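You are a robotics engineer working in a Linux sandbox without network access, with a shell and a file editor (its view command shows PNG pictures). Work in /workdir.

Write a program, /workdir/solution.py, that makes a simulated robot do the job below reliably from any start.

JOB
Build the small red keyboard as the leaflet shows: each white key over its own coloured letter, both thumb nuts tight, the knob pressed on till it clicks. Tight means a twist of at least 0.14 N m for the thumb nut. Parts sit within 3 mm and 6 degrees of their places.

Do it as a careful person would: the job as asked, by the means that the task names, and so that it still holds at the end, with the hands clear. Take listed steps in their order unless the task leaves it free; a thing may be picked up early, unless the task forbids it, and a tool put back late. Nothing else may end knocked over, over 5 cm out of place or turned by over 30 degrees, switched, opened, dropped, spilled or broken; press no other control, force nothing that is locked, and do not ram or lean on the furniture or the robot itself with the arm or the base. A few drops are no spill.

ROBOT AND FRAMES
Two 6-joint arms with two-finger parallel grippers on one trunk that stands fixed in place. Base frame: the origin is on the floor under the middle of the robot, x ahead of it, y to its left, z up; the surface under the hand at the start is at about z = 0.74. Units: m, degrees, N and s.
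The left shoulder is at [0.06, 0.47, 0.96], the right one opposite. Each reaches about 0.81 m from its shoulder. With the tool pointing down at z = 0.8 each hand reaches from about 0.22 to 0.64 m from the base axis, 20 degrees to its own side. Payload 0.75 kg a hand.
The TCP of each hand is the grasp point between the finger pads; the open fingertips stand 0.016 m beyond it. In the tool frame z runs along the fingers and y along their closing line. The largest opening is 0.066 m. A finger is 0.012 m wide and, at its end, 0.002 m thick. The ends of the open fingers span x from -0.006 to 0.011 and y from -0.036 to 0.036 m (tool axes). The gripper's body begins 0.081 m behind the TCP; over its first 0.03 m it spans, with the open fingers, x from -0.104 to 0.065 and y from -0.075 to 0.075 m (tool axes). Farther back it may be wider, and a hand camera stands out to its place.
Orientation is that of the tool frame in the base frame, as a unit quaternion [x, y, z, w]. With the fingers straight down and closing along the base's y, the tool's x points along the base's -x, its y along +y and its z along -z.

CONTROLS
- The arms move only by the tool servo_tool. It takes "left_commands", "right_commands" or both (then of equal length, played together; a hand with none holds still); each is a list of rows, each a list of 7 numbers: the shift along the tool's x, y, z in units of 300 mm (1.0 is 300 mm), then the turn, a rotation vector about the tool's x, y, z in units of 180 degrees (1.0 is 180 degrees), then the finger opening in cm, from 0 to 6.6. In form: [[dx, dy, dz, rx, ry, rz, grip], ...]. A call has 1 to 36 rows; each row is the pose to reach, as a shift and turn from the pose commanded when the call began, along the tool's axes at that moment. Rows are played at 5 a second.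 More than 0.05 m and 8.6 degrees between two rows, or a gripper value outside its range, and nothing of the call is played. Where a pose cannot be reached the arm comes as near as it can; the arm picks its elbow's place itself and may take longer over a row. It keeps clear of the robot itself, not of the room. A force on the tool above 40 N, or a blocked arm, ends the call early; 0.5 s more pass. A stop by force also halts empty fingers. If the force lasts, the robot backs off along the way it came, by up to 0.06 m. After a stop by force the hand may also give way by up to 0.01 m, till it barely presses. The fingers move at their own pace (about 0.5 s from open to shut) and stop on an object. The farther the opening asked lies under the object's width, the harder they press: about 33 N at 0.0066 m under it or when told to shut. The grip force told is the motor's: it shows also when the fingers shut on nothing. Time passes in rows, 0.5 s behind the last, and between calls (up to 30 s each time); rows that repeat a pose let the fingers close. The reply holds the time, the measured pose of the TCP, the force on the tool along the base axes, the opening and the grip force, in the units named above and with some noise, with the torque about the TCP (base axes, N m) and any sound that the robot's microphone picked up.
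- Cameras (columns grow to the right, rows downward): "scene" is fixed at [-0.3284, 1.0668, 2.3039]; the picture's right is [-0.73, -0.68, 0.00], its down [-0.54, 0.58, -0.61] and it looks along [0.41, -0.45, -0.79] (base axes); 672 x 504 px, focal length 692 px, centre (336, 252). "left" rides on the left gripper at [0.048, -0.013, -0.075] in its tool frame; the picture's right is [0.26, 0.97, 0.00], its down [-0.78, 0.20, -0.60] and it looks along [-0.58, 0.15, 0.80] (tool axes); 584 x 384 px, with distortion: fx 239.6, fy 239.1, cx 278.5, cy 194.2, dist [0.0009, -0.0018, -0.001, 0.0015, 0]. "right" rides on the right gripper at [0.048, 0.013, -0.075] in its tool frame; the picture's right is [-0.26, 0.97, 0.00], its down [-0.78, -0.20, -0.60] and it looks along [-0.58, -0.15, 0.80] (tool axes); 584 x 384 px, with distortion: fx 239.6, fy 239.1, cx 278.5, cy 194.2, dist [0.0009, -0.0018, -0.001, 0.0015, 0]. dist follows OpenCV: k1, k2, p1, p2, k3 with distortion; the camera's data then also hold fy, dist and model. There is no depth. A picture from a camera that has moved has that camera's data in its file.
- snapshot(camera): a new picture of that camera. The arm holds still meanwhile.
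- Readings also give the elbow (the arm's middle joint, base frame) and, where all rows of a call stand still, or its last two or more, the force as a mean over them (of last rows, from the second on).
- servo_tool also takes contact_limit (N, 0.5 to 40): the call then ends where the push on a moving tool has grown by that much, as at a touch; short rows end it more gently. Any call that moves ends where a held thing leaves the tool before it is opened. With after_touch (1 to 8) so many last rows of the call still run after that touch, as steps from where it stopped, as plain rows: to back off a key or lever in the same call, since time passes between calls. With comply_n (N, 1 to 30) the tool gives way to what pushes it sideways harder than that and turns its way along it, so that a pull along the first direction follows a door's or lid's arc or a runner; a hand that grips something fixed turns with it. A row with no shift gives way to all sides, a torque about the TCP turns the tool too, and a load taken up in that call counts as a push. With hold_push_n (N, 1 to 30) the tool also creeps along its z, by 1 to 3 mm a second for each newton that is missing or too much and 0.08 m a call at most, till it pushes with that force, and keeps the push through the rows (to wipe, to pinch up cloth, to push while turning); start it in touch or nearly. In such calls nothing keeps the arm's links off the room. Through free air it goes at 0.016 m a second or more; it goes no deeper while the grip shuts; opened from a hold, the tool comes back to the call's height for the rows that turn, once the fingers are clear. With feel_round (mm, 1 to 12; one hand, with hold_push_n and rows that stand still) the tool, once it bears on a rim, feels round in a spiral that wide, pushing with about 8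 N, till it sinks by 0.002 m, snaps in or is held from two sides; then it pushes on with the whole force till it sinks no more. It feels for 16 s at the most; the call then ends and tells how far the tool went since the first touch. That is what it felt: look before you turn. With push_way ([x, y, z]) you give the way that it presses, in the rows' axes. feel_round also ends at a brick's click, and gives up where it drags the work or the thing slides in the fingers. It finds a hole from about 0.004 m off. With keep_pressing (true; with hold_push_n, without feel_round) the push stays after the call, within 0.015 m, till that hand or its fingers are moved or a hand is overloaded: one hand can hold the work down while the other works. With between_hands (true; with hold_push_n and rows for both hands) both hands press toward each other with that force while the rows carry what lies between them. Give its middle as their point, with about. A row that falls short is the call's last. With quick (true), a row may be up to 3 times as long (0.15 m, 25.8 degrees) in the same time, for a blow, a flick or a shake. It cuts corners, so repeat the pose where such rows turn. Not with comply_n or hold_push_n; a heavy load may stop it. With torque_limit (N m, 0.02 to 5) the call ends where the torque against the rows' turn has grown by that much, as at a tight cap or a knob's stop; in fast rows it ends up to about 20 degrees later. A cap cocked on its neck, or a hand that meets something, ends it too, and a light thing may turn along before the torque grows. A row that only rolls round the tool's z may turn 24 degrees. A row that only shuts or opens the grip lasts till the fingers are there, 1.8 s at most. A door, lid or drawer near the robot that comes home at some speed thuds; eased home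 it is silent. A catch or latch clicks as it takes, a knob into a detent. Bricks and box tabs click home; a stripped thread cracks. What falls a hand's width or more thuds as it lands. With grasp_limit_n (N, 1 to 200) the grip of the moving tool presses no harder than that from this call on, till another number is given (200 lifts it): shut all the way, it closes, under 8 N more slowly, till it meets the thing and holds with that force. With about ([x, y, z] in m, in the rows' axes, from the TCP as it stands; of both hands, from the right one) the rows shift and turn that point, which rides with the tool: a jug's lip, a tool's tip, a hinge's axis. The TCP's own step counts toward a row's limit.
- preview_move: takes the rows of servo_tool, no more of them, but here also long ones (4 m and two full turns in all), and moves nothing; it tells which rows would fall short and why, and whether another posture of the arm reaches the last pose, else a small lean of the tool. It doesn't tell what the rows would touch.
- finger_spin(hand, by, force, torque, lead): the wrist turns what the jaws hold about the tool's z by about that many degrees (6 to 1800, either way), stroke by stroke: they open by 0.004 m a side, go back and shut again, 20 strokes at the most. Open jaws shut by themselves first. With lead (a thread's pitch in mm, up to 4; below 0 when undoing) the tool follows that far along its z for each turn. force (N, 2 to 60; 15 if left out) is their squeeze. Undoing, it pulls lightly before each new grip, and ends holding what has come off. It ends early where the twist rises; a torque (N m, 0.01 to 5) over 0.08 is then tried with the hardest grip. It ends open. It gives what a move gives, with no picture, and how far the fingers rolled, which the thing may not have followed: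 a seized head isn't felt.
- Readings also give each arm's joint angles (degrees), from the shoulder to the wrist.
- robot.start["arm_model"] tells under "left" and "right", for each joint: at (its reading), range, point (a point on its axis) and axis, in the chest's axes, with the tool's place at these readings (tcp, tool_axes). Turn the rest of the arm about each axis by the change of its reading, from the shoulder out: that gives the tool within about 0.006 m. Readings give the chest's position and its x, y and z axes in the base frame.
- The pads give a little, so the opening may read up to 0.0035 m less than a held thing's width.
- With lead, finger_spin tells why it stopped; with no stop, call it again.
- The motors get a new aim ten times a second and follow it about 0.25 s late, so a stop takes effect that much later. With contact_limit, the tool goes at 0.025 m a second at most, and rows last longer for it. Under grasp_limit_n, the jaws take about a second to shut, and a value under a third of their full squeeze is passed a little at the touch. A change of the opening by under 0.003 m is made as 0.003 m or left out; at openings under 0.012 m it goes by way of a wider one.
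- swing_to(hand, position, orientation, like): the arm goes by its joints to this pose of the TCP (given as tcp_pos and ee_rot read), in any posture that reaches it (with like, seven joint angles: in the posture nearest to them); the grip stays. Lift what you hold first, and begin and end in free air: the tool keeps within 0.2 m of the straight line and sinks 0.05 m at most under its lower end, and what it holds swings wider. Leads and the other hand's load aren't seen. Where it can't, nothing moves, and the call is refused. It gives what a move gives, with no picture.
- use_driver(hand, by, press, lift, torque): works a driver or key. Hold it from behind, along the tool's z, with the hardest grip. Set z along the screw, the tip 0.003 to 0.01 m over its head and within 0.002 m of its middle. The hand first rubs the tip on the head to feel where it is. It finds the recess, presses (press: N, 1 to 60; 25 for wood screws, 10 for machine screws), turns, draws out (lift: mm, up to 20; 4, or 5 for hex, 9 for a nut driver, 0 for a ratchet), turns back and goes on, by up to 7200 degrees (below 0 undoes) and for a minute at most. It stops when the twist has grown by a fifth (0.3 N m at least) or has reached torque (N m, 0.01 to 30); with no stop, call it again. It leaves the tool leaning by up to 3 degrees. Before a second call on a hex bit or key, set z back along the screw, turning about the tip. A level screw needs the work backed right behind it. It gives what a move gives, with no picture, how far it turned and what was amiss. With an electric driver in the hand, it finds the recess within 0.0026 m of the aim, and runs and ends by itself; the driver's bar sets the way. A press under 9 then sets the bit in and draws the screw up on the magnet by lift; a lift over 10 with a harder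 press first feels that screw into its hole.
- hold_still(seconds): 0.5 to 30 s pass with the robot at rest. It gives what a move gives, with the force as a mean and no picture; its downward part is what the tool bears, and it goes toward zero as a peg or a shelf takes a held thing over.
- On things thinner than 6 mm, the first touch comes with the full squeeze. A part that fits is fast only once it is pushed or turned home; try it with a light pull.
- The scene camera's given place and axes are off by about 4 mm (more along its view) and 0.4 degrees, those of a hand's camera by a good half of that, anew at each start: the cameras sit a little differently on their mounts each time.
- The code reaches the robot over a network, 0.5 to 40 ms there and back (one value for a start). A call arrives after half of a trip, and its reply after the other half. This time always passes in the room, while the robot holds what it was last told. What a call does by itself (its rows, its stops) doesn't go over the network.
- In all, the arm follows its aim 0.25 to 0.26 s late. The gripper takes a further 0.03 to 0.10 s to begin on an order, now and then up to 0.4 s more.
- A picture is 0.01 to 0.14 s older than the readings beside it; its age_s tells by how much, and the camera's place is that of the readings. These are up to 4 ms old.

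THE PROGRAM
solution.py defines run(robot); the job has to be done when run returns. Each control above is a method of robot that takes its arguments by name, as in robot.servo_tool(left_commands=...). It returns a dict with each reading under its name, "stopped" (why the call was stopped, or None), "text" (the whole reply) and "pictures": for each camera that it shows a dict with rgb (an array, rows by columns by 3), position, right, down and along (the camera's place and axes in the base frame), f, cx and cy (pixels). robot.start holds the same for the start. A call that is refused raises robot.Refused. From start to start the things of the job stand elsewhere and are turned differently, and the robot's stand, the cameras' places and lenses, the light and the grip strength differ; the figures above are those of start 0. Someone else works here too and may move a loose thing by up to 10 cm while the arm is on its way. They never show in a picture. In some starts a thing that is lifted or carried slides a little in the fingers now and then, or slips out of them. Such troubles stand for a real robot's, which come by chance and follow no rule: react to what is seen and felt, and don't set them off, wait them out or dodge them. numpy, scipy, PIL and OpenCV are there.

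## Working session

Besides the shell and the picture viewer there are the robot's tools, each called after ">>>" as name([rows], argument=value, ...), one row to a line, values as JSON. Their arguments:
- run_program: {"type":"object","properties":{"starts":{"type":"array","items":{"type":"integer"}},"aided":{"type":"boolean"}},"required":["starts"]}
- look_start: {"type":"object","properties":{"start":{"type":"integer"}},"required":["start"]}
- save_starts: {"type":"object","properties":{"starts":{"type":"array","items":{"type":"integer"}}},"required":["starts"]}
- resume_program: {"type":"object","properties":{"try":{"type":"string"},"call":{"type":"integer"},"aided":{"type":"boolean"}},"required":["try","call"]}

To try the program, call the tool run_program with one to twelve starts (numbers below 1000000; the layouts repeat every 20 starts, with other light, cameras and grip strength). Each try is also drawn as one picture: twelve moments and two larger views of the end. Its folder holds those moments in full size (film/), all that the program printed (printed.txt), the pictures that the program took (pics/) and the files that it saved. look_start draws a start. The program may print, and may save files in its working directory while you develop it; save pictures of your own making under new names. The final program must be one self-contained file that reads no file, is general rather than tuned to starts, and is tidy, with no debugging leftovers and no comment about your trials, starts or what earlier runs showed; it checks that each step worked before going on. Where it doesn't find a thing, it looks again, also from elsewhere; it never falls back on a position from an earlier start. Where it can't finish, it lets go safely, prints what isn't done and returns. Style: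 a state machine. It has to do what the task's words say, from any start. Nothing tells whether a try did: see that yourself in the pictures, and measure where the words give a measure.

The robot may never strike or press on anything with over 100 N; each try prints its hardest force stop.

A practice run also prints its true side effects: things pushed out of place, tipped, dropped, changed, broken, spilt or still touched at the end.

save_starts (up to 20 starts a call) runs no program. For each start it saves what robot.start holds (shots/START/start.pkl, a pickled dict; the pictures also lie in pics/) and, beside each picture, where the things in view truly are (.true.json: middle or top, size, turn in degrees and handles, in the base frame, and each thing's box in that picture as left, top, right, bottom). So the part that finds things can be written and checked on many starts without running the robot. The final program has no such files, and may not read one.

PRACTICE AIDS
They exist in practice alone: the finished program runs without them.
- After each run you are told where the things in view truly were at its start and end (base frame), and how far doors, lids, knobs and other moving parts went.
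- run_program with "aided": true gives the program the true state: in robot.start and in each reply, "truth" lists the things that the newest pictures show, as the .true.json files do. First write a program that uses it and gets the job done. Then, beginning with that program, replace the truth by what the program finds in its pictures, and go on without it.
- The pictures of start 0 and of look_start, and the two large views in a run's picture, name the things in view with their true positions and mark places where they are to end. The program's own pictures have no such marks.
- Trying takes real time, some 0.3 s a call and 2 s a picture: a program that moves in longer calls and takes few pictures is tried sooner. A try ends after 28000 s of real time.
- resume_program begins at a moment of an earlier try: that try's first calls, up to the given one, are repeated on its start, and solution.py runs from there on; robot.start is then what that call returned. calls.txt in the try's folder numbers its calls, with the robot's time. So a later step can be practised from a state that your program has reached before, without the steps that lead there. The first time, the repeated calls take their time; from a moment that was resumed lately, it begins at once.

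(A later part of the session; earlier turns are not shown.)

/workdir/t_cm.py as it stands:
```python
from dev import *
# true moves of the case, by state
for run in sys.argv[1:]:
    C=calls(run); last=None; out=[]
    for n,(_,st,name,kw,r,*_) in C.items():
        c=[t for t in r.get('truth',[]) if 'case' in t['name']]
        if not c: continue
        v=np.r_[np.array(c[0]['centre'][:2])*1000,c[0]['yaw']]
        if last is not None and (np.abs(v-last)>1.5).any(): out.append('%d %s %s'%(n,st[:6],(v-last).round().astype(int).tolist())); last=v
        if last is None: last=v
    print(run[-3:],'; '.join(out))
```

>>> run_program(starts=[186,188,189,192,180,181,182,184,187,190,193,197], aided=true)

```text
start 186: the program ran to its end; ended at 1798 s after 891 calls; force stops 0; side effects: none; picture: runs/033_start186/film.png
truly, at the start (base frame, m): small keyboard case middle [0.393, 0.271, 0.77], turned -92.0 degrees; piano key middle [0.406, 0.613, 0.756], turned -89.0 degrees; piano key middle [0.423, 0.005, 0.756], turned -92.0 degrees; piano key middle [0.41, 0.449, 0.756], turned -89.0 degrees; piano key middle [0.316, -0.162, 0.756], turned 153.0 degrees; piano key middle [0.4, 0.727, 0.754], turned 98.0 degrees; piano key middle [0.427, 0.103, 0.756], turned -92.0 degrees; piano key middle [0.408, 0.531, 0.756], turned -89.0 degrees; wide piano key middle [0.421, -0.044, 0.756], turned -92.0 degrees; piano key middle [0.405, 0.654, 0.762], turned -89.0 degrees; piano key middle [0.407, 0.572, 0.762], turned -89.0 degrees; piano key middle [0.409, 0.49, 0.762], turned -89.0 degrees; piano key middle [0.494, 0.055, 0.762], turned 66.0 degrees; piano key middle [0.419, -0.094, 0.762], turned -92.0 degrees; key rail middle [0.296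, 0.57, 0.753], turned -89.0 degrees; thumb nut middle [0.319, 0.054, 0.752], turned -43.0 degrees
truly, at the end (base frame, m): small keyboard case middle [0.392, 0.272, 0.77], turned -92.0 degrees; piano key middle [0.375, 0.355, 0.766], turned -92.0 degrees; piano key middle [0.374, 0.331, 0.766], turned -92.0 degrees; piano key middle [0.373, 0.308, 0.766], turned -92.0 degrees; piano key middle [0.372, 0.284, 0.766], turned -92.0 degrees; piano key middle [0.372, 0.261, 0.766], turned -92.0 degrees; piano key middle [0.371, 0.238, 0.766], turned -92.0 degrees; piano key middle [0.37, 0.214, 0.766], turned -92.0 degrees; wide piano key middle [0.37, 0.19, 0.766], turned -92.0 degrees; piano key middle [0.4, 0.345, 0.772], turned -92.0 degrees; piano key middle [0.399, 0.316, 0.772], turned -92.0 degrees; piano key middle [0.397, 0.275, 0.772], turned -92.0 degrees; piano key middle [0.397, 0.248, 0.772], turned -92.0 degrees; piano key middle [0.395, 0.222, 0.772], turned -92.0 degrees; key rail middle [0.429, 0.271, 0.783], turned 88.0 degrees; thumb nut middle [0.425, 0.163, 0.797], turned 53.0 degrees
sim 1798 calls 891 real 3249 cpu 284 left 0 troubles 2

start 188: the program ran to its end; ended at 2189 s after 1069 calls; force stops 0; side effects: none; picture: runs/033_start188/film.png
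truly, at the start (base frame, m): small keyboard case middle [0.37, 0.186, 0.77], turned -94.0 degrees; piano key middle [0.425, 0.536, 0.756], turned -84.0 degrees; piano key middle [0.444, -0.082, 0.756], turned -89.0 degrees; piano key middle [0.442, 0.373, 0.756], turned -84.0 degrees; piano key middle [0.473, -0.269, 0.751], turned -71.0 degrees; piano key middle [0.417, 0.618, 0.756], turned -84.0 degrees; piano key middle [0.38, 0.013, 0.756], turned -94.0 degrees; piano key middle [0.434, 0.455, 0.756], turned -84.0 degrees; wide piano key middle [0.311, -0.179, 0.755], turned 10.0 degrees; piano key middle [0.421, 0.577, 0.762], turned -84.0 degrees; piano key middle [0.429, 0.496, 0.762], turned -84.0 degrees; piano key middle [0.438, 0.414, 0.762], turned -84.0 degrees; piano key middle [0.444, -0.033, 0.762], turned -89.0 degrees; piano key middle [0.446, -0.181, 0.762], turned -89.0 degrees; key rail middle [0.302, 0.532, 0.753], turned 98.0 degrees; thumb nut middle [0.323, -0.037, 0.752], turned -178.0 degrees
truly, at the end (base frame, m): small keyboard case middle [0.37, 0.187, 0.77], turned -94.0 degrees; piano key middle [0.356, 0.27, 0.766], turned -94.0 degrees; piano key middle [0.354, 0.246, 0.766], turned -94.0 degrees; piano key middle [0.352, 0.223, 0.766], turned -94.0 degrees; piano key middle [0.351, 0.2, 0.766], turned -94.0 degrees; piano key middle [0.349, 0.176, 0.766], turned -94.0 degrees; piano key middle [0.347, 0.153, 0.766], turned -94.0 degrees; piano key middle [0.346, 0.129, 0.766], turned -94.0 degrees; wide piano key middle [0.344, 0.106, 0.766], turned -94.0 degrees; piano key middle [0.38, 0.259, 0.772], turned -94.0 degrees; piano key middle [0.378, 0.23, 0.772], turned -94.0 degrees; piano key middle [0.375, 0.189,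 0.772], turned -94.0 degrees; piano key middle [0.373, 0.163, 0.772], turned -94.0 degrees; piano key middle [0.371, 0.136, 0.772], turned -94.0 degrees; key rail middle [0.407, 0.183, 0.783], turned -94.0 degrees; thumb nut middle [0.414, 0.292, 0.797], turned -45.0 degrees
sim 2189 calls 1069 real 3621 cpu 382 left 0 troubles 2

start 189: the program ran to its end; ended at 1940 s after 977 calls; force stops 0; side effects: none; picture: runs/033_start189/film.png
truly, at the start (base frame, m): small keyboard case middle [0.47, 0.335, 0.77], turned -88.0 degrees; piano key middle [0.485, 0.68, 0.756], turned -89.0 degrees; piano key middle [0.471, 0.056, 0.756], turned -92.0 degrees; piano key middle [0.487, 0.516, 0.756], turned -89.0 degrees; piano key middle [0.42, -0.113, 0.756], turned -71.0 degrees; piano key middle [0.484, 0.762, 0.756], turned -89.0 degrees; piano key middle [0.475, 0.154, 0.756], turned -92.0 degrees; piano key middle [0.486, 0.598, 0.756], turned -89.0 degrees; wide piano key middle [0.513, 0.007, 0.756], turned 91.0 degrees; piano key middle [0.485, 0.721, 0.762], turned -89.0 degrees; piano key middle [0.486, 0.639, 0.762], turned -89.0 degrees; piano key middle [0.487, 0.557, 0.762], turned -89.0 degrees; piano key middle [0.473, 0.105, 0.762], turned -92.0 degrees; piano key middle [0.467, -0.043, 0.762], turned -92.0 degrees; key rail middle [0.375, 0.694, 0.753], turned -91.0 degrees; thumb nut middle [0.401, 0.114, 0.752], turned -36.0 degrees
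truly, at the end (base frame, m): small keyboard case middle [0.469, 0.335, 0.77], turned -87.0 degrees; piano key middle [0.446, 0.416, 0.766], turned -88.0 degrees; piano key middle [0.447, 0.393, 0.766], turned -87.0 degrees; piano key middle [0.448, 0.37, 0.766], turned -87.0 degrees; piano key middle [0.449, 0.346, 0.766], turned -87.0 degrees; piano key middle [0.45, 0.323, 0.766], turned -88.0 degrees; piano key middle [0.451, 0.299, 0.766], turned -88.0 degrees; piano key middle [0.452, 0.276, 0.766], turned -87.0 degrees; wide piano key middle [0.453, 0.252, 0.766], turned -87.0 degrees; piano key middle [0.471, 0.409, 0.772], turned -87.0 degrees; piano key middle [0.473, 0.379, 0.772], turned -87.0 degrees; piano key middle [0.474, 0.338, 0.772], turned -87.0 degrees; piano key middle [0.476, 0.312, 0.772], turned -87.0 degrees; piano key middle [0.477, 0.286, 0.772], turned -87.0 degrees; key rail middle [0.506, 0.336, 0.783], turned 93.0 degrees; thumb nut middle [0.511, 0.229, 0.797], turned 76.0 degrees
sim 1940 calls 977 real 3377 cpu 353 left 0 troubles 2

start 192: the program ran to its end; ended at 2114 s after 1023 calls; force stops 0; side effects: none; picture: runs/033_start192/film.png
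truly, at the start (base frame, m): small keyboard case middle [0.41, 0.29, 0.77], turned -91.0 degrees; piano key middle [0.428, 0.616, 0.756], turned -90.0 degrees; piano key middle [0.429, 0.01, 0.756], turned -89.0 degrees; piano key middle [0.428, 0.452, 0.756], turned -90.0 degrees; piano key middle [0.491, -0.16, 0.756], turned -112.0 degrees; piano key middle [0.421, 0.736, 0.755], turned 43.0 degrees; piano key middle [0.459, 0.111, 0.756], turned 105.0 degrees; piano key middle [0.428, 0.534, 0.756], turned -90.0 degrees; wide piano key middle [0.429, -0.04, 0.756], turned -89.0 degrees; piano key middle [0.428, 0.657, 0.762], turned -90.0 degrees; piano key middle [0.479, 0.568, 0.762], turned 96.0 degrees; piano key middle [0.428, 0.493, 0.762], turned -90.0 degrees; piano key middle [0.493, 0.052, 0.762], turned 104.0 degrees; piano key middle [0.482, -0.092, 0.762], turned -101.0 degrees; key rail middle [0.318, 0.727, 0.753], turned 91.0 degrees; thumb nut middle [0.294, -0.026, 0.75], turned 92.0 degrees
truly, at the end (base frame, m): small keyboard case middle [0.41, 0.29, 0.77], turned -91.0 degrees; piano key middle [0.391, 0.372, 0.766], turned -91.0 degrees; piano key middle [0.391, 0.349, 0.766], turned -91.0 degrees; piano key middle [0.391, 0.325, 0.766], turned -90.0 degrees; piano key middle [0.391, 0.302, 0.766], turned -91.0 degrees; piano key middle [0.391, 0.278, 0.766], turned -90.0 degrees; piano key middle [0.39, 0.254, 0.766], turned -91.0 degrees; piano key middle [0.39, 0.231, 0.766], turned -91.0 degrees; wide piano key middle [0.39, 0.208, 0.766], turned -91.0 degrees; piano key middle [0.416, 0.363, 0.772], turned -91.0 degrees; piano key middle [0.416, 0.334, 0.772], turned -90.0 degrees; piano key middle [0.416, 0.292, 0.772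], turned -91.0 degrees; piano key middle [0.415, 0.266, 0.772], turned -90.0 degrees; piano key middle [0.415, 0.24, 0.772], turned -91.0 degrees; key rail middle [0.447, 0.289, 0.783], turned -91.0 degrees; thumb nut middle [0.448, 0.397, 0.797], turned -166.0 degrees
sim 2114 calls 1023 real 3414 cpu 317 left 0 troubles 2

start 180: the program ran to its end; ended at 2050 s after 1047 calls; force stops 0; side effects: none; picture: runs/033_start180/film.png
truly, at the start (base frame, m): small keyboard case middle [0.418, 0.274, 0.77], turned -93.0 degrees; piano key middle [0.481, 0.628, 0.756], turned -94.0 degrees; piano key middle [0.481, -0.016, 0.756], turned -92.0 degrees; piano key middle [0.47, 0.464, 0.756], turned -94.0 degrees; piano key middle [0.512, -0.158, 0.756], turned -98.0 degrees; piano key middle [0.489, 0.729, 0.756], turned 72.0 degrees; piano key middle [0.483, 0.083, 0.756], turned -92.0 degrees; piano key middle [0.475, 0.546, 0.756], turned -94.0 degrees; wide piano key middle [0.479, -0.065, 0.756], turned -92.0 degrees; piano key middle [0.483, 0.669, 0.762], turned -94.0 degrees; piano key middle [0.478, 0.587, 0.762], turned -94.0 degrees; piano key middle [0.473, 0.505, 0.762], turned -94.0 degrees; piano key middle [0.482, 0.034, 0.762], turned -92.0 degrees; piano key middle [0.362, -0.1, 0.762], turned 31.0 degrees; key rail middle [0.367, 0.594, 0.753], turned -94.0 degrees; thumb nut middle [0.556, 0.045, 0.752], turned -141.0 degrees
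truly, at the end (base frame, m): small keyboard case middle [0.417, 0.279, 0.77], turned -93.0 degrees; piano key middle [0.401, 0.362, 0.766], turned -93.0 degrees; piano key middle [0.4, 0.339, 0.766], turned -93.0 degrees; piano key middle [0.399, 0.315, 0.766], turned -93.0 degrees; piano key middle [0.398, 0.292, 0.766], turned -93.0 degrees; piano key middle [0.396, 0.268, 0.766], turned -93.0 degrees; piano key middle [0.395, 0.245, 0.766], turned -93.0 degrees; piano key middle [0.394, 0.221, 0.766], turned -93.0 degrees; wide piano key middle [0.392, 0.198, 0.766], turned -93.0 degrees; piano key middle [0.426, 0.352, 0.772], turned -93.0 degrees; piano key middle [0.425, 0.323, 0.772], turned -93.0 degrees; piano key middle [0.422, 0.281, 0.772], turned -93.0 degrees; piano key middle [0.421, 0.255, 0.772], turned -93.0 degrees; piano key middle [0.419, 0.229, 0.772], turned -93.0 degrees; key rail middle [0.453, 0.276, 0.783], turned 86.0 degrees; thumb nut middle [0.46, 0.385, 0.797], turned 77.0 degrees
sim 2050 calls 1047 real 3470 cpu 323 left 0 troubles 1

start 181: the program ran to its end; ended at 1907 s after 957 calls; force stops 0; side effects: none; picture: runs/033_start181/film.png
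truly, at the start (base frame, m): small keyboard case middle [0.373, 0.279, 0.77], turned -96.0 degrees; piano key middle [0.42, 0.639, 0.756], turned -93.0 degrees; piano key middle [0.431, -0.011, 0.756], turned -70.0 degrees; piano key middle [0.44, 0.478, 0.756], turned -90.0 degrees; piano key middle [0.443, -0.173, 0.756], turned 126.0 degrees; piano key middle [0.425, 0.721, 0.756], turned -93.0 degrees; piano key middle [0.397, 0.082, 0.756], turned -70.0 degrees; piano key middle [0.415, 0.557, 0.756], turned -93.0 degrees; wide piano key middle [0.448, -0.057, 0.756], turned -70.0 degrees; piano key middle [0.423, 0.68, 0.762], turned -93.0 degrees; piano key middle [0.418, 0.598, 0.762], turned -93.0 degrees; piano key middle [0.413, 0.516, 0.762], turned -93.0 degrees; piano key middle [0.437, 0.03, 0.762], turned 112.0 degrees; piano key middle [0.508, -0.067, 0.762], turned -69.0 degrees; key rail middle [0.307, 0.604, 0.753], turned -93.0 degrees; thumb nut middle [0.304, 0.023, 0.752], turned 110.0 degrees
truly, at the end (base frame, m): small keyboard case middle [0.372, 0.28, 0.77], turned -96.0 degrees; piano key middle [0.362, 0.364, 0.766], turned -97.0 degrees; piano key middle [0.359, 0.34, 0.766], turned -96.0 degrees; piano key middle [0.356, 0.317, 0.766], turned -96.0 degrees; piano key middle [0.354, 0.294, 0.766], turned -97.0 degrees; piano key middle [0.351, 0.27, 0.766], turned -96.0 degrees; piano key middle [0.349, 0.247, 0.766], turned -96.0 degrees; piano key middle [0.346, 0.224, 0.766], turned -96.0 degrees; wide piano key middle [0.343, 0.2, 0.766], turned -96.0 degrees; piano key middle [0.386, 0.352, 0.772], turned -96.0 degrees; piano key middle [0.382, 0.323, 0.772], turned -96.0 degrees; piano key middle [0.378, 0.282, 0.772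], turned -96.0 degrees; piano key middle [0.375, 0.256, 0.772], turned -96.0 degrees; piano key middle [0.372, 0.23, 0.772], turned -96.0 degrees; key rail middle [0.409, 0.275, 0.783], turned 84.0 degrees; thumb nut middle [0.421, 0.383, 0.797], turned -105.0 degrees
sim 1907 calls 957 real 3270 cpu 290 left 0 troubles 3

start 182: the program ran to its end; ended at 2009 s after 1027 calls; force stops 0; side effects: none; picture: runs/033_start182/film.png
truly, at the start (base frame, m): small keyboard case middle [0.439, 0.226, 0.77], turned -85.0 degrees; piano key middle [0.486, 0.57, 0.756], turned -98.0 degrees; piano key middle [0.485, -0.045, 0.756], turned -92.0 degrees; piano key middle [0.463, 0.408, 0.756], turned -98.0 degrees; piano key middle [0.483, -0.22, 0.756], turned -129.0 degrees; piano key middle [0.497, 0.651, 0.756], turned -98.0 degrees; piano key middle [0.489, 0.053, 0.756], turned -92.0 degrees; piano key middle [0.474, 0.489, 0.756], turned -98.0 degrees; wide piano key middle [0.483, -0.094, 0.756], turned -92.0 degrees; piano key middle [0.491, 0.611, 0.762], turned -98.0 degrees; piano key middle [0.48, 0.53, 0.762], turned -98.0 degrees; piano key middle [0.469, 0.448, 0.762], turned -98.0 degrees; piano key middle [0.487, 0.004, 0.762], turned -92.0 degrees; piano key middle [0.481, -0.143, 0.762], turned -92.0 degrees; key rail middle [0.365, 0.609, 0.753], turned 82.0 degrees; thumb nut middle [0.37, 0.015, 0.752], turned 120.0 degrees
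truly, at the end (base frame, m): small keyboard case middle [0.436, 0.226, 0.77], turned -86.0 degrees; piano key middle [0.41, 0.307, 0.766], turned -85.0 degrees; piano key middle [0.412, 0.284, 0.766], turned -85.0 degrees; piano key middle [0.414, 0.26, 0.766], turned -86.0 degrees; piano key middle [0.415, 0.237, 0.766], turned -86.0 degrees; piano key middle [0.417, 0.214, 0.766], turned -86.0 degrees; piano key middle [0.419, 0.19, 0.766], turned -86.0 degrees; piano key middle [0.421, 0.167, 0.766], turned -86.0 degrees; wide piano key middle [0.422, 0.143, 0.766], turned -86.0 degrees; piano key middle [0.436, 0.3, 0.772], turned -86.0 degrees; piano key middle [0.438, 0.271, 0.772], turned -85.0 degrees; piano key middle [0.441, 0.23, 0.772], turned -85.0 degrees; piano key middle [0.443, 0.204, 0.772], turned -86.0 degrees; piano key middle [0.445, 0.178, 0.772], turned -86.0 degrees; key rail middle [0.473, 0.228, 0.783], turned -86.0 degrees; thumb nut middle [0.464, 0.337, 0.797], turned -87.0 degrees
sim 2009 calls 1027 real 3302 cpu 304 left 0 troubles 3

start 184: the program ran to its end; ended at 1930 s after 980 calls; force stops 0; side effects: none; picture: runs/033_start184/film.png
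truly, at the start (base frame, m): small keyboard case middle [0.445, 0.234, 0.77], turned -86.0 degrees; piano key middle [0.446, 0.586, 0.756], turned -86.0 degrees; piano key middle [0.486, -0.056, 0.756], turned -89.0 degrees; piano key middle [0.459, 0.423, 0.756], turned -86.0 degrees; piano key middle [0.487, -0.204, 0.756], turned -89.0 degrees; piano key middle [0.44, 0.668, 0.756], turned -86.0 degrees; piano key middle [0.484, 0.042, 0.756], turned -89.0 degrees; piano key middle [0.453, 0.505, 0.756], turned -86.0 degrees; wide piano key middle [0.486, -0.105, 0.756], turned -89.0 degrees; piano key middle [0.443, 0.627, 0.762], turned -86.0 degrees; piano key middle [0.449, 0.546, 0.762], turned -86.0 degrees; piano key middle [0.456, 0.464, 0.762], turned -86.0 degrees; piano key middle [0.507, -0.013, 0.762], turned -91.0 degrees; piano key middle [0.487, -0.155, 0.762], turned -89.0 degrees; key rail middle [0.339, 0.537, 0.753], turned -86.0 degrees; thumb nut middle [0.377, -0.01, 0.752], turned 160.0 degrees
truly, at the end (base frame, m): small keyboard case middle [0.445, 0.234, 0.77], turned -86.0 degrees; piano key middle [0.42, 0.315, 0.766], turned -86.0 degrees; piano key middle [0.421, 0.291, 0.766], turned -86.0 degrees; piano key middle [0.423, 0.268, 0.766], turned -86.0 degrees; piano key middle [0.425, 0.244, 0.766], turned -86.0 degrees; piano key middle [0.426, 0.221, 0.766], turned -86.0 degrees; piano key middle [0.428, 0.198, 0.766], turned -86.0 degrees; piano key middle [0.429, 0.174, 0.766], turned -86.0 degrees; wide piano key middle [0.431, 0.151, 0.766], turned -86.0 degrees; piano key middle [0.446, 0.307, 0.772], turned -86.0 degrees; piano key middle [0.447, 0.278, 0.772], turned -86.0 degrees; piano key middle [0.45, 0.237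, 0.772], turned -86.0 degrees; piano key middle [0.452, 0.211, 0.772], turned -86.0 degrees; piano key middle [0.454, 0.185, 0.772], turned -86.0 degrees; key rail middle [0.482, 0.236, 0.783], turned 94.0 degrees; thumb nut middle [0.474, 0.344, 0.797], turned -67.0 degrees
sim 1930 calls 980 real 3285 cpu 268 left 0 troubles 0

start 187: the program ran to its end; ended at 1873 s after 957 calls; force stops 0; side effects: none; picture: runs/033_start187/film.png
truly, at the start (base frame, m): small keyboard case middle [0.406, 0.275, 0.77], turned -91.0 degrees; piano key middle [0.42, 0.611, 0.756], turned -96.0 degrees; piano key middle [0.443, -0.005, 0.756], turned -76.0 degrees; piano key middle [0.401, 0.448, 0.756], turned -96.0 degrees; piano key middle [0.479, -0.148, 0.756], turned -76.0 degrees; piano key middle [0.429, 0.693, 0.756], turned -96.0 degrees; piano key middle [0.419, 0.091, 0.756], turned -76.0 degrees; piano key middle [0.411, 0.53, 0.756], turned -96.0 degrees; wide piano key middle [0.455, -0.052, 0.756], turned -76.0 degrees; piano key middle [0.425, 0.652, 0.762], turned -96.0 degrees; piano key middle [0.415, 0.57, 0.762], turned -96.0 degrees; piano key middle [0.406, 0.489, 0.762], turned -96.0 degrees; piano key middle [0.431, 0.043, 0.762], turned -76.0 degrees; piano key middle [0.487, -0.099, 0.762], turned 106.0 degrees; key rail middle [0.305, 0.583, 0.753], turned -96.0 degrees; thumb nut middle [0.303, 0.073, 0.752], turned 26.0 degrees
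truly, at the end (base frame, m): small keyboard case middle [0.405, 0.275, 0.77], turned -91.0 degrees; piano key middle [0.387, 0.358, 0.766], turned -91.0 degrees; piano key middle [0.386, 0.334, 0.766], turned -91.0 degrees; piano key middle [0.386, 0.311, 0.766], turned -91.0 degrees; piano key middle [0.385, 0.287, 0.766], turned -91.0 degrees; piano key middle [0.385, 0.264, 0.766], turned -91.0 degrees; piano key middle [0.384, 0.24, 0.766], turned -91.0 degrees; piano key middle [0.384, 0.217, 0.766], turned -91.0 degrees; wide piano key middle [0.383, 0.193, 0.766], turned -91.0 degrees; piano key middle [0.412, 0.348, 0.772], turned -91.0 degrees; piano key middle [0.411, 0.319, 0.772], turned -91.0 degrees; piano key middle [0.41, 0.278, 0.772], turned -91.0 degrees; piano key middle [0.409, 0.252, 0.772], turned -91.0 degrees; piano key middle [0.409, 0.225, 0.772], turned -91.0 degrees; key rail middle [0.441, 0.273, 0.783], turned 89.0 degrees; thumb nut middle [0.444, 0.382, 0.797], turned 162.0 degrees
sim 1873 calls 957 real 3278 cpu 282 left 0 troubles 5

start 190: the program ran to its end; ended at 1848 s after 961 calls; force stops 0; side effects: none; picture: runs/033_start190/film.png
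truly, at the start (base frame, m): small keyboard case middle [0.412, 0.28, 0.77], turned -90.0 degrees; piano key middle [0.413, 0.621, 0.756], turned -82.0 degrees; piano key middle [0.432, -0.007, 0.756], turned -92.0 degrees; piano key middle [0.436, 0.458, 0.756], turned -82.0 degrees; piano key middle [0.49, -0.164, 0.756], turned -98.0 degrees; piano key middle [0.401, 0.702, 0.756], turned -82.0 degrees; piano key middle [0.481, 0.095, 0.756], turned 88.0 degrees; piano key middle [0.424, 0.54, 0.756], turned -82.0 degrees; wide piano key middle [0.43, -0.056, 0.756], turned -92.0 degrees; piano key middle [0.407, 0.661, 0.762], turned -82.0 degrees; piano key middle [0.419, 0.58, 0.762], turned -82.0 degrees; piano key middle [0.43, 0.499, 0.762], turned -82.0 degrees; piano key middle [0.317, -0.097, 0.762], turned 29.0 degrees; piano key middle [0.429, -0.105, 0.762], turned -92.0 degrees; key rail middle [0.309, 0.564, 0.753], turned -82.0 degrees; thumb nut middle [0.304, 0.054, 0.752], turned -98.0 degrees
truly, at the end (base frame, m): small keyboard case middle [0.412, 0.279, 0.77], turned -89.0 degrees; piano key middle [0.391, 0.362, 0.766], turned -89.0 degrees; piano key middle [0.392, 0.338, 0.766], turned -89.0 degrees; piano key middle [0.392, 0.314, 0.766], turned -89.0 degrees; piano key middle [0.393, 0.291, 0.766], turned -89.0 degrees; piano key middle [0.393, 0.268, 0.766], turned -89.0 degrees; piano key middle [0.393, 0.244, 0.766], turned -89.0 degrees; piano key middle [0.393, 0.221, 0.766], turned -89.0 degrees; wide piano key middle [0.393, 0.197, 0.766], turned -89.0 degrees; piano key middle [0.417, 0.353, 0.772], turned -89.0 degrees; piano key middle [0.417, 0.323, 0.772], turned -89.0 degrees; piano key middle [0.417, 0.282,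 0.772], turned -89.0 degrees; piano key middle [0.418, 0.256, 0.772], turned -89.0 degrees; piano key middle [0.418, 0.23, 0.772], turned -89.0 degrees; key rail middle [0.45, 0.28, 0.783], turned 91.0 degrees; thumb nut middle [0.448, 0.388, 0.797], turned 36.0 degrees
sim 1848 calls 961 real 3200 cpu 259 left 0 troubles 5

start 193: the program ran to its end; ended at 1981 s after 989 calls; force stops 0; side effects: none; picture: runs/033_start193/film.png
truly, at the start (base frame, m): small keyboard case middle [0.463, 0.23, 0.77], turned -90.0 degrees; piano key middle [0.492, 0.579, 0.756], turned -90.0 degrees; piano key middle [0.467, -0.042, 0.756], turned -93.0 degrees; piano key middle [0.483, 0.391, 0.756], turned 89.0 degrees; piano key middle [0.513, -0.205, 0.756], turned 77.0 degrees; piano key middle [0.492, 0.661, 0.756], turned -90.0 degrees; piano key middle [0.472, 0.056, 0.756], turned -93.0 degrees; piano key middle [0.492, 0.497, 0.756], turned -90.0 degrees; wide piano key middle [0.465, -0.091, 0.756], turned -93.0 degrees; piano key middle [0.492, 0.62, 0.762], turned -90.0 degrees; piano key middle [0.492, 0.538, 0.762], turned -90.0 degrees; piano key middle [0.491, 0.456, 0.762], turned -90.0 degrees; piano key middle [0.403, 0.002, 0.762], turned 87.0 degrees; piano key middle [0.463, -0.14, 0.762], turned -93.0 degrees; key rail middle [0.381, 0.538, 0.753], turned -90.0 degrees; thumb nut middle [0.352, -0.027, 0.752], turned 0.0 degrees
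truly, at the end (base frame, m): small keyboard case middle [0.462, 0.23, 0.77], turned -90.0 degrees; piano key middle [0.441, 0.313, 0.766], turned -90.0 degrees; piano key middle [0.442, 0.289, 0.766], turned -90.0 degrees; piano key middle [0.442, 0.266, 0.766], turned -90.0 degrees; piano key middle [0.442, 0.242, 0.766], turned -90.0 degrees; piano key middle [0.442, 0.219, 0.766], turned -90.0 degrees; piano key middle [0.443, 0.195, 0.766], turned -90.0 degrees; piano key middle [0.443, 0.172, 0.766], turned -90.0 degrees; wide piano key middle [0.443, 0.148, 0.766], turned -89.0 degrees; piano key middle [0.466, 0.303, 0.772], turned -90.0 degrees; piano key middle [0.467, 0.274, 0.772], turned -89.0 degrees; piano key middle [0.467, 0.233, 0.772], turned -90.0 degrees; piano key middle [0.467, 0.207, 0.772], turned -90.0 degrees; piano key middle [0.468, 0.181, 0.772], turned -89.0 degrees; key rail middle [0.499, 0.23, 0.783], turned -90.0 degrees; thumb nut middle [0.499, 0.123, 0.797], turned 146.0 degrees
sim 1981 calls 989 real 3314 cpu 316 left 0 troubles 0

start 197: the program ran to its end; ended at 1953 s after 969 calls; force stops 0; side effects: none; picture: runs/033_start197/film.png
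truly, at the start (base frame, m): small keyboard case middle [0.357, 0.331, 0.77], turned -88.0 degrees; piano key middle [0.389, 0.668, 0.756], turned -94.0 degrees; piano key middle [0.379, 0.03, 0.756], turned -87.0 degrees; piano key middle [0.379, 0.504, 0.756], turned -94.0 degrees; piano key middle [0.375, -0.109, 0.756], turned -136.0 degrees; piano key middle [0.394, 0.749, 0.756], turned -94.0 degrees; piano key middle [0.375, 0.128, 0.756], turned -87.0 degrees; piano key middle [0.384, 0.586, 0.756], turned -94.0 degrees; wide piano key middle [0.382, -0.019, 0.756], turned -87.0 degrees; piano key middle [0.392, 0.708, 0.762], turned -94.0 degrees; piano key middle [0.387, 0.627, 0.762], turned -94.0 degrees; piano key middle [0.382, 0.545, 0.762], turned -94.0 degrees; piano key middle [0.403, 0.087, 0.762], turned -83.0 degrees; piano key middle [0.286, 0.011, 0.762], turned 12.0 degrees; key rail middle [0.276, 0.633, 0.753], turned -94.0 degrees; thumb nut middle [0.292, -0.087, 0.752], turned -94.0 degrees
truly, at the end (base frame, m): small keyboard case middle [0.356, 0.331, 0.77], turned -87.0 degrees; piano key middle [0.332, 0.412, 0.766], turned -87.0 degrees; piano key middle [0.333, 0.389, 0.766], turned -87.0 degrees; piano key middle [0.334, 0.366, 0.766], turned -87.0 degrees; piano key middle [0.335, 0.342, 0.766], turned -87.0 degrees; piano key middle [0.337, 0.319, 0.766], turned -87.0 degrees; piano key middle [0.338, 0.295, 0.766], turned -87.0 degrees; piano key middle [0.339, 0.272, 0.766], turned -87.0 degrees; wide piano key middle [0.34, 0.248, 0.766], turned -87.0 degrees; piano key middle [0.357, 0.405, 0.772], turned -87.0 degrees; piano key middle [0.359, 0.376, 0.772], turned -87.0 degrees; piano key middle [0.361, 0.334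, 0.772], turned -87.0 degrees; piano key middle [0.362, 0.308, 0.772], turned -87.0 degrees; piano key middle [0.363, 0.282, 0.772], turned -88.0 degrees; key rail middle [0.392, 0.333, 0.783], turned 93.0 degrees; thumb nut middle [0.398, 0.225, 0.797], turned -53.0 degrees
sim 1953 calls 969 real 3415 cpu 318 left 0 troubles 5
```

```bash
cd /workdir && cp -r src src_033 && for r in runs/033_*; do echo "== $r"; grep -h '!!!\|closer\|examined' $r/dev.txt | cut -c1-170; done; python t_cm.py $(ls runs | grep ^033) 2>&1 | tail -40
```

```text
== runs/033_start180
    closer 17 [] missing []
    closer 17 [('F', [477, -9, 757], 1)] missing []
!!! 840 tighten: the nut is not tight yet
!!! 1047 The keyboard is built.
== runs/033_start181
    closer 17 [] missing []
!!! 138 pick: a pose is out of reach
    examined F 0.82 [351.8 -34.7 768.1] tilt 10
!!! 300 insert: the part has not gone onto its pins
!!! 658 insert: the part has not found its way in
!!! 957 The keyboard is built.
== runs/033_start182
    closer 17 [] missing []
!!! 489 insert: the part has not found its way in
    examined black 0.58 [445.2  51.8 760.1] tilt 0
!!! 643 insert: the part has not found its way in
!!! 682 insert: the part has not found its way in
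    examined knob 0.80 [ 338.5 -101.2  756.2] tilt 22
    closer 17 [('knob', [305, -58, 751], 0)] missing []
!!! 1027 The keyboard is built.
== runs/033_start184
    closer 17 [] missing []
!!! 980 The keyboard is built.
== runs/033_start186
    closer 17 [] missing []
    examined G 0.81 [405.7 725.  752.3] tilt 12
    examined black 0.58 [490.2  51.6 762.9] tilt 4
!!! 577 insert: the part has not found its way in
!!! 619 insert: the part has not found its way in
!!! 891 The keyboard is built.
== runs/033_start187
    closer 17 [] missing []
!!! 279 insert: the part has not found its way in
!!! 438 insert: the part has not found its way in
!!! 451 insert: the part has not gone onto its pins
!!! 458 insert: the part has not found its way in
!!! 650 insert: the part has not found its way in
!!! 957 The keyboard is built.
== runs/033_start188
    examined F 0.69 [ 471.2 -268.3  748.6] tilt 90
    closer 17 [('F', [471, -268, 749], 89)] missing []
    examined F 0.69 [ 470.6 -268.5  749.9] tilt 90
!!! 369 insert: the part has not found its way in
    examined C' 0.79 [ 307.8 -178.8  755.2] tilt 14
    examined black 0.56 [445.8 -33.7 753.3] tilt 1
!!! 698 insert: the part has not found its way in
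!!! 1069 The keyboard is built.
== runs/033_start189
    examined nut 0.83 [371.8 188.3 749.4] tilt 42
    closer 17 [('nut', [372, 188, 749], 41)] missing []
!!! 182 pick: the part has slipped from the fingers
    closer 17 [('E', [484, 517, 756], 1)] missing []
    examined F 0.83 [ 423.9 -109.6  754.8] tilt 10
!!! 463 insert: the part has not found its way in
    examined nut 0.84 [371.6 188.6 749.2] tilt 41
!!! 977 The keyboard is built.
== runs/033_start190
    closer 17 [] missing []
!!! 322 insert: the part has not gone onto its pins
!!! 461 insert: the part has not found its way in
!!! 473 insert: the part has not gone onto its pins
!!! 480 insert: the part has not found its way in
!!! 544 insert: the part has not found its way in
!!! 961 The keyboard is built.
== runs/033_start192
    closer 17 [] missing []
    examined F 0.18 [327.3  26.1 756.8] tilt 180
    closer 17 [('F', [327, 64, 756], 0)] missing []
!!! 461 insert: the part has not found its way in
!!! 539 insert: the part has not gone onto its pins
    examined nut 0.78 [293.4 -26.7 751. ] tilt 43
!!! 1023 The keyboard is built.
== runs/033_start193
    closer 17 [] missing []
    closer 17 [('rail', [479, 529, 751], 0)] missing []
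!!! 989 The keyboard is built.
== runs/033_start197
    closer 17 [('black', [404, 86, 762], 1)] missing []
!!! 394 insert: the part has not found its way in
!!! 448 insert: the part has not gone onto its pins
!!! 599 insert: the part has not found its way in
!!! 606 insert: the part has not found its way in
!!! 619 insert: the part has not found its way in
!!! 969 The keyboard is built.
180 780 run_do [-1, 2, 0]; 787 run_do [-2, 1, 1]; 799 run_do [2, 2, -1]
181 
182 898 run_do [-2, 0, 0]
184 
186 694 run_do [0, 2, 0]
187 
188 834 tighte [0, 2, 0]; 977 tighte [0, -2, 0]
189 
190 
192 
193 770 tighte [-1, 2, 0]; 886 tighte [1, -2, 1]
197 778 tighte [-2, 1, 1]
```

View /workdir/runs/033_start180/film.png

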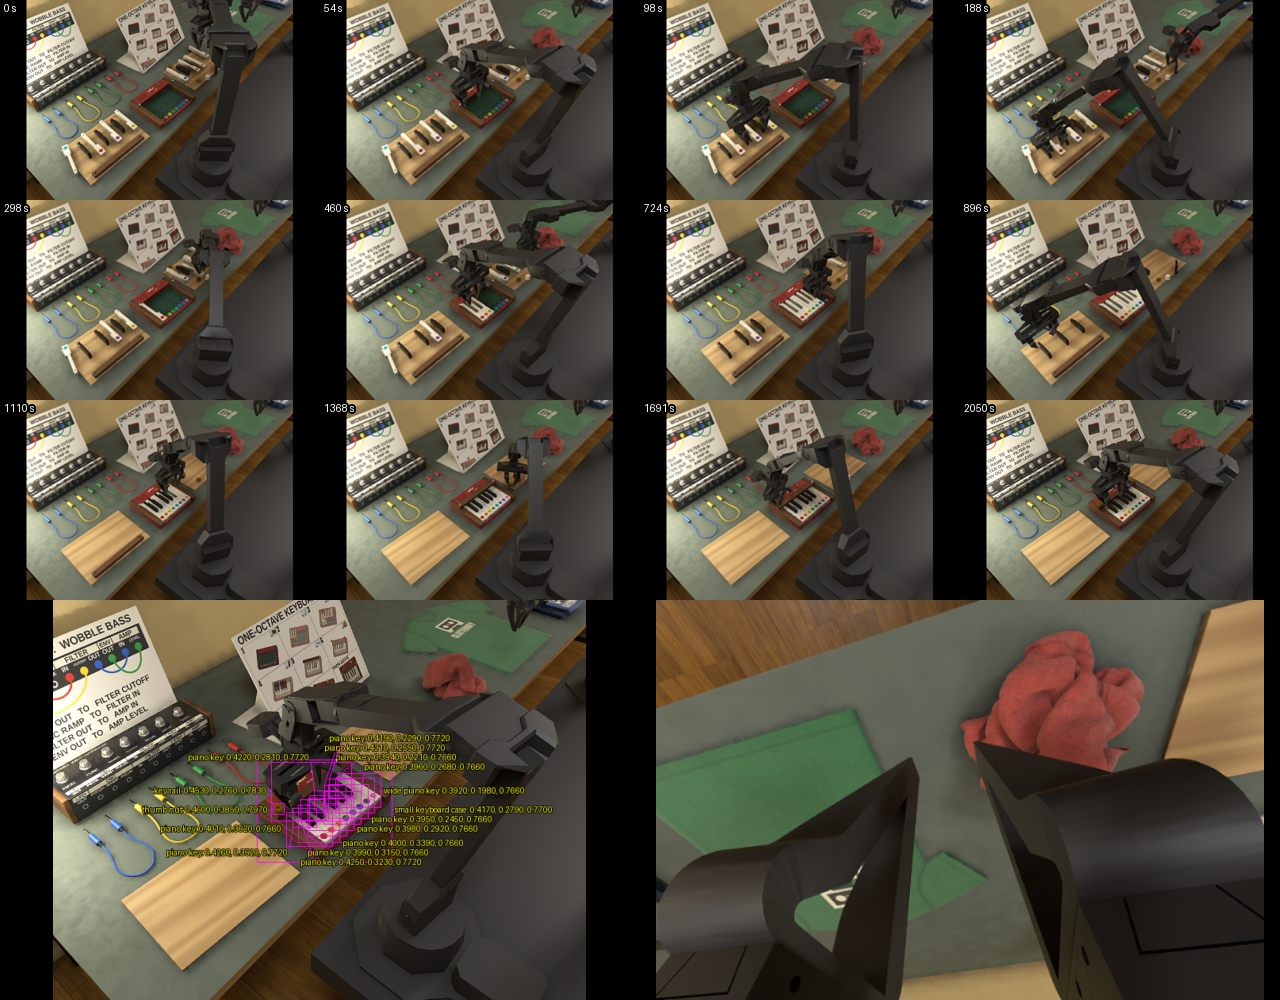

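```bash
cd /workdir && cat show.sh; for r in runs/033_*; do echo -n "$r: "; sed -n '/CHOOSE knob/,$p' $r/dev.txt | grep -i 'snap\|click\|off seat' | cut -c1-90 | tr '\n' ';' | tr -s ' '; echo; done; ./show.sh 033_start181 128 150; ./show.sh 033_start182 960 1027
```

```text
#!/bin/bash
# show.sh RUN from to : dev.txt lines between two call numbers
awk -v a=$2 -v b=$3 '{n=-1} /^[0-9]+ /{n=$1} /^!!! /{n=$2} n>=0{c=n} c>=a&&c<=b' runs/$1/dev.txt | cut -c1-190
runs/033_start180:  off seat [0.3 8.1]; [1037] snap ; off seat [ 0.1 -1.8]; off seat [0.1 0.2]; off seat [0.1 0.2];
runs/033_start181:  off seat [1.2 6.4]; [947] snap ; off seat [ 0.3 -2.4]; off seat [ 0.2 -0.4]; off seat [ 0.2 -0.4];
runs/033_start182:  off seat [0.4 6.7]; [1017] snap ; off seat [ 0.6 -2.6]; off seat [ 0.1 -0.2]; off seat [ 0.1 -0.2];
runs/033_start184:  off seat [0.7 6.3]; [970] snap ; off seat [ 0.4 -2.5]; off seat [ 0.1 -0.5]; off seat [ 0.1 -0.5];
runs/033_start186:  off seat [0.6 7.4]; [881] snap ; off seat [ 0.4 -1.8]; off seat [ 0.2 -0.5]; off seat [ 0.2 -0.5];
runs/033_start187:  off seat [1.2 7. ]; [947] snap ; off seat [ 0.6 -2.8]; off seat [ 0.1 -0.3]; off seat [ 0.1 -0.3];
runs/033_start188:  off seat [0.5 8.4]; [1059] snap ; off seat [ 0.3 -1.6]; off seat [ 0.3 -0.3]; off seat [ 0.3 -0.3];
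runs/033_start189:  off seat [1. 4.8]; [967] snap ; off seat [ 0.6 -2.4]; off seat [ 0.2 -0.5]; off seat [ 0.2 -0.5];
runs/033_start190:  off seat [0.9 6.9]; [951] snap ; off seat [ 0.7 -2. ]; off seat [ 0.2 -0.8]; off seat [ 0.2 -0.8];
runs/033_start192:  off seat [0.7 7.2]; [1013] snap ; off seat [ 0.2 -1.8]; off seat [ 0.2 -0.4]; off seat [ 0.2 -0.4];
runs/033_start193:  off seat [0.4 6. ]; [979] snap ; off seat [ 0.2 -1.6]; off seat [0.2 0. ]; off seat [0.2 0. ];
runs/033_start197:  off seat [0.6 6.1]; [959] snap ; off seat [ 1.4 -2.3]; off seat [0. 0.4]; off seat [0. 0.4];
130 CHOOSE white key D
    plan D [424.3 -12.3 756. ] tilt 0 left cost 1.8 tips [  0. -52.  13.] pitch 0 open 36 
130 INSPECT
    [134] seen D 0.86/146 [424.3 -12.3 756. ] [ 0.9 -1.3  1.3 -0.9 -0.7 -0.2]
    plan D [423.5 -13.5 757.3] tilt 1 left cost 1.7 tips [  0. -30.  13.] pitch 0 open 36 
134 PICK
    [138] hover 0.85/163 [ 0.1  0.1  0.   0.   1.  -0.1]
!!! 138 pick: a pose is out of reach
138 RECOVER
139 CHOOSE white key D
    plan D [423.7 -13.7 757.4] tilt 1 left cost 2.0 tips [  0. -52.  13.] pitch 0 open 36 
139 INSPECT
    [142] seen D 0.86/146 [423.7 -13.7 757.4] [-0.2 -0.2  0.4 -0.1 -0.5  0.1]
    plan D [423.5 -13.5 757.8] tilt 1 left cost 1.8 tips [  0. -52.  13.] pitch 0 open 36 
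142 PICK
    [146] hover 0.85/153 [ 0.2 -0.  -0.5  0.2  0.1 -0.1]
    settle 8 calls 0.91
    gap 21.3 at [-0.   0.4 -1.  -0.1  0.   0.2]
961 CHECK
    [965] follow_case 0.73/844 [-0.2 -0.9  1.2 -0.  -0.  -0.4]
    [965] seen_in_seat 0.77/38 [-0.1 -0.   0.4  0.9 -0.1  0. ]
    off seat [0.1 0.4]
    off seat [0.1 0.4]
965 CHOOSE knob
    plan knob [ 339.7 -101.8  754.9] tilt 20 right cost 3.5 tips [0. 0. 7.] pitch 0 open 34 rest [361.6 -10.  746. ] tilt 0
965 INSPECT
    [970] seen knob 0.80/36 [ 339.7 -101.8  754.9] [ -0.3   0.7   0.8  -3.   -2.2 179.8]
    [974] seen knob 0.80/72 [ 339.7 -101.8  754.9] [  -0.4    0.7    1.6    2.1    0.4 -135.8]
    examined knob 0.80 [ 338.5 -101.2  756.2] tilt 22
    plan knob [ 338.5 -101.2  756.2] tilt 22 right cost 3.4 tips [0. 0. 7.] pitch 0 open 34 rest [361.6 -10.  746. ] tilt 0
974 PICK
    [979] hover 0.00/45 [ 1.2 -1.6 -0.2  0.   0.   0. ]
980 SEARCH
    forgot []
    [992] seen knob 0.81/31 [304.7 -58.1 750. ] [ 0.  -0.   1.  -0.1  0.4  0.1]
    closer 17 [('knob', [305, -58, 751], 0)] missing []
992 CHOOSE knob
    plan knob [304.7 -58.1 751. ] tilt 0 left cost 0.9 tips [0. 0. 7.] pitch 0 open 28 
992 INSPECT
    [997] seen knob 0.76/36 [304.7 -58.1 751. ] [ 0.5 -0.9  0.6 -0.2 -0.  -0.2]
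    plan knob [305.2 -59.  751.7] tilt 0 left cost 0.9 tips [0. 0. 7.] pitch 0 open 28 
997 PICK
    [1001] hover 0.81/44 [-0.1 -0.4 -0.1  0.1 -0.1  0.1]
    settle 1 calls 0.39
    gap 19.2 at [-1.7 -0.1 -0.3  0.1 -0.3  0. ]
1005 ALIGN
    [1011] see_load 0.75/39 [ 0.   0.8 -2.  -1.2 -0.3 -0.1]
    held True [-0.5 -0.1 -2.3 -0.3 -1.2 -0.1]
    [1011] follow_case 0.71/570 [ 0.   0.1  0.9  0.  -0.   0.1]
    settle 4 calls 0.26
1015 PRESS
    off seat [0.4 6.7]
      [1017] snap 
    [1020] see_load 0.79/39 [-0.2  0.2 -0.4 -0.9  0.1 -0.1]
    held True [ 0.1 -0.2 -2.7 -0.2 -2.1 -0.2]
    off seat [ 0.6 -2.6]
1022 CHECK
    [1026] follow_case 0.79/707 [-0.3  0.1  0.7 -0.   0.  -0. ]
    [1026] seen_in_seat 0.79/41 [-0.  -0.1 -0.2  1.3 -0.   0. ]
    off seat [ 0.1 -0.2]
    off seat [ 0.1 -0.2]
1026 CHOOSE
1026 FINISH
!!! 1027 The keyboard is built.
```

```bash
cd /workdir && grep -n -B22 -A14 'examined F 0.18' runs/033_start192/dev.txt | cut -c1-190; grep -n -B4 -A22 'examined black 0.56' runs/033_start188/dev.txt | cut -c1-190
```

```text
74-192 CHECK
75-    [197] follow_case 0.69/519 [-0.2 -0.   0.8  0.   0.  -0.2]
76-    [197] seen_in_seat 0.83/124 [-0.1 -0.1  0.1 -0.2 -0.3  0.2]
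77-    off seat [0.3 0.2]
78-    off seat [0.3 0.2]
79-197 CHOOSE white key F
80-    plan F [ 489.7 -161.5  757.8] tilt 0 right cost 4.7 tips [  0. -30.  13.] pitch 0 open 36 rest [331.7 -20.  746. ] tilt 0
81-197 INSPECT
82-    [200] seen F 0.83/162 [ 489.7 -161.5  757.8] [-0.2  0.3  0.7 -0.1  0.3 -0. ]
83-    plan F [ 490.  -161.5  758.5] tilt 0 right cost 4.7 tips [  0. -30.  13.] pitch 0 open 36 rest [331.7 -20.  746. ] tilt 0
84-200 PICK
85-    [205] hover 0.84/138 [ 0.1  0.6  0.8  0.6 -0.1  0. ]
86-    settle 3 calls 0.13
87-    gap 21.8 at [ 0.1 -0.4  1.4  0.1 -0.1  0. ]
88-211 SET_DOWN
89-    [218] see_load 0.76/114 [-0.  -0.8 -1.2  0.  -0.2 -0. ]
90-    held True [ 0.9  0.1  0.2  0.2 -0.  -0. ]
91-222 CHOOSE white key F
92-    plan F [331.7 -20.  756. ] tilt 0 left cost 0.2 tips [  0. -30.  13.] pitch 0 open 36 
93-222 INSPECT
94-    [227] seen F 0.01/128 [331.7 -20.  756. ] [-6.3  2.9  0.6 -0.   0.2  1.4]
95-    [230] seen F 0.00/338 [331.7 -20.  756. ] [ 4.6  2.6  1.1  0.5 -0.5 -0. ]
96:    examined F 0.18 [327.3  26.1 756.8] tilt 180
97-230 SEARCH
98-    forgot []
99-    [245] seen F 0.84/131 [326.7  64.5 757.6] [-0.5  0.1 -1.5 -0.5  0.1  0.4]
100-    closer 17 [('F', [327, 64, 756], 0)] missing []
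101-245 CHOOSE white key F
102-    plan F [327.2  64.3 756.1] tilt 0 left cost 0.2 tips [  0. -30.  13.] pitch 0 open 36 
103-245 INSPECT
104-    [248] seen F 0.84/145 [327.2  64.3 756.1] [ 0.   0.1 -0.1 -0.1 -0.1  0.1]
105-    plan F [327.2  64.2 756. ] tilt 0 left cost 0.2 tips [  0. -30.  13.] pitch 0 open 36 
106-248 PICK
107-    [252] hover 0.84/164 [-0.7 -0.1  0.6 -0.1  2.7 -0.1]
108-    settle 1 calls 0.55
109-    gap 21.8 at [1.  0.7 0.3 0.  0.4 0.3]
110-257 ALIGN
327-585 CHOOSE black key 4
328-    plan black [441.5 -34.1 759.1] tilt 0 right cost 4.0 tips [  0.  -24.   16.5] pitch 0 open 25 rest [377.8  -0.  746. ] tilt 0
329-585 INSPECT
330-    [589] seen black 0.56/118 [441.5 -34.1 759.1] [ 0.1  4.2 -5.8 -0.2 -1.6  0.3]
331:    examined black 0.56 [445.8 -33.7 753.3] tilt 1
332-    plan black [445.8 -33.7 753.3] tilt 1 right cost 4.2 tips [ 0. -8. 18.] pitch 15 open 25 rest [407.8  20.  746. ] tilt 0
333-589 PICK
334-    [593] hover 0.79/97 [-0.3  0.9  1.5  0.4  0.8  0.4]
335-    settle 3 calls 0.20
336-    gap 11.4 at [-2.2 -0.   1.  -0.2 -0.5  0.2]
337-600 SET_DOWN
338-    [605] see_load 0.78/69 [-0.7 -4.3  5.6 -1.6  0.4 -0.4]
339-    held True [-4.4 -0.6  7.4  0.2 -1.6 -0.5]
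340-609 CHOOSE black key 4
341-    plan black [407.6  20.  761.5] tilt 0 left cost 0.1 tips [ 0.  -8.  16.5] pitch 0 open 25 
342-609 INSPECT
343-    [615] seen black 0.73/94 [407.6  20.  761.5] [ 0.9 -0.4 -1.2  0.2  0.6  2.4]
344-    plan black [407.1  19.  760.4] tilt 1 left cost 0.1 tips [ 0.  -8.  16.5] pitch 0 open 25 
345-615 PICK
346-    [619] hover 0.72/110 [ 0.  -0.2  0.6  0.7  0.2 -0.1]
347-    settle 11 calls 0.17
348-    gap 11.2 at [ 0.7 -0.4  0.9  0.2  0.  -0.1]
349-634 ALIGN
350-    [639] see_load 0.80/95 [ 0.   1.  -0.7 -0.6  0.2 -0.1]
351-    held True [ 2.   0.1  0.4  0.2 -0.6 -0.1]
352-    [639] follow_case 0.70/548 [-0.2 -0.4  0.3 -0.1 -0.  -0.1]
353-    settle 3 calls 0.46
```

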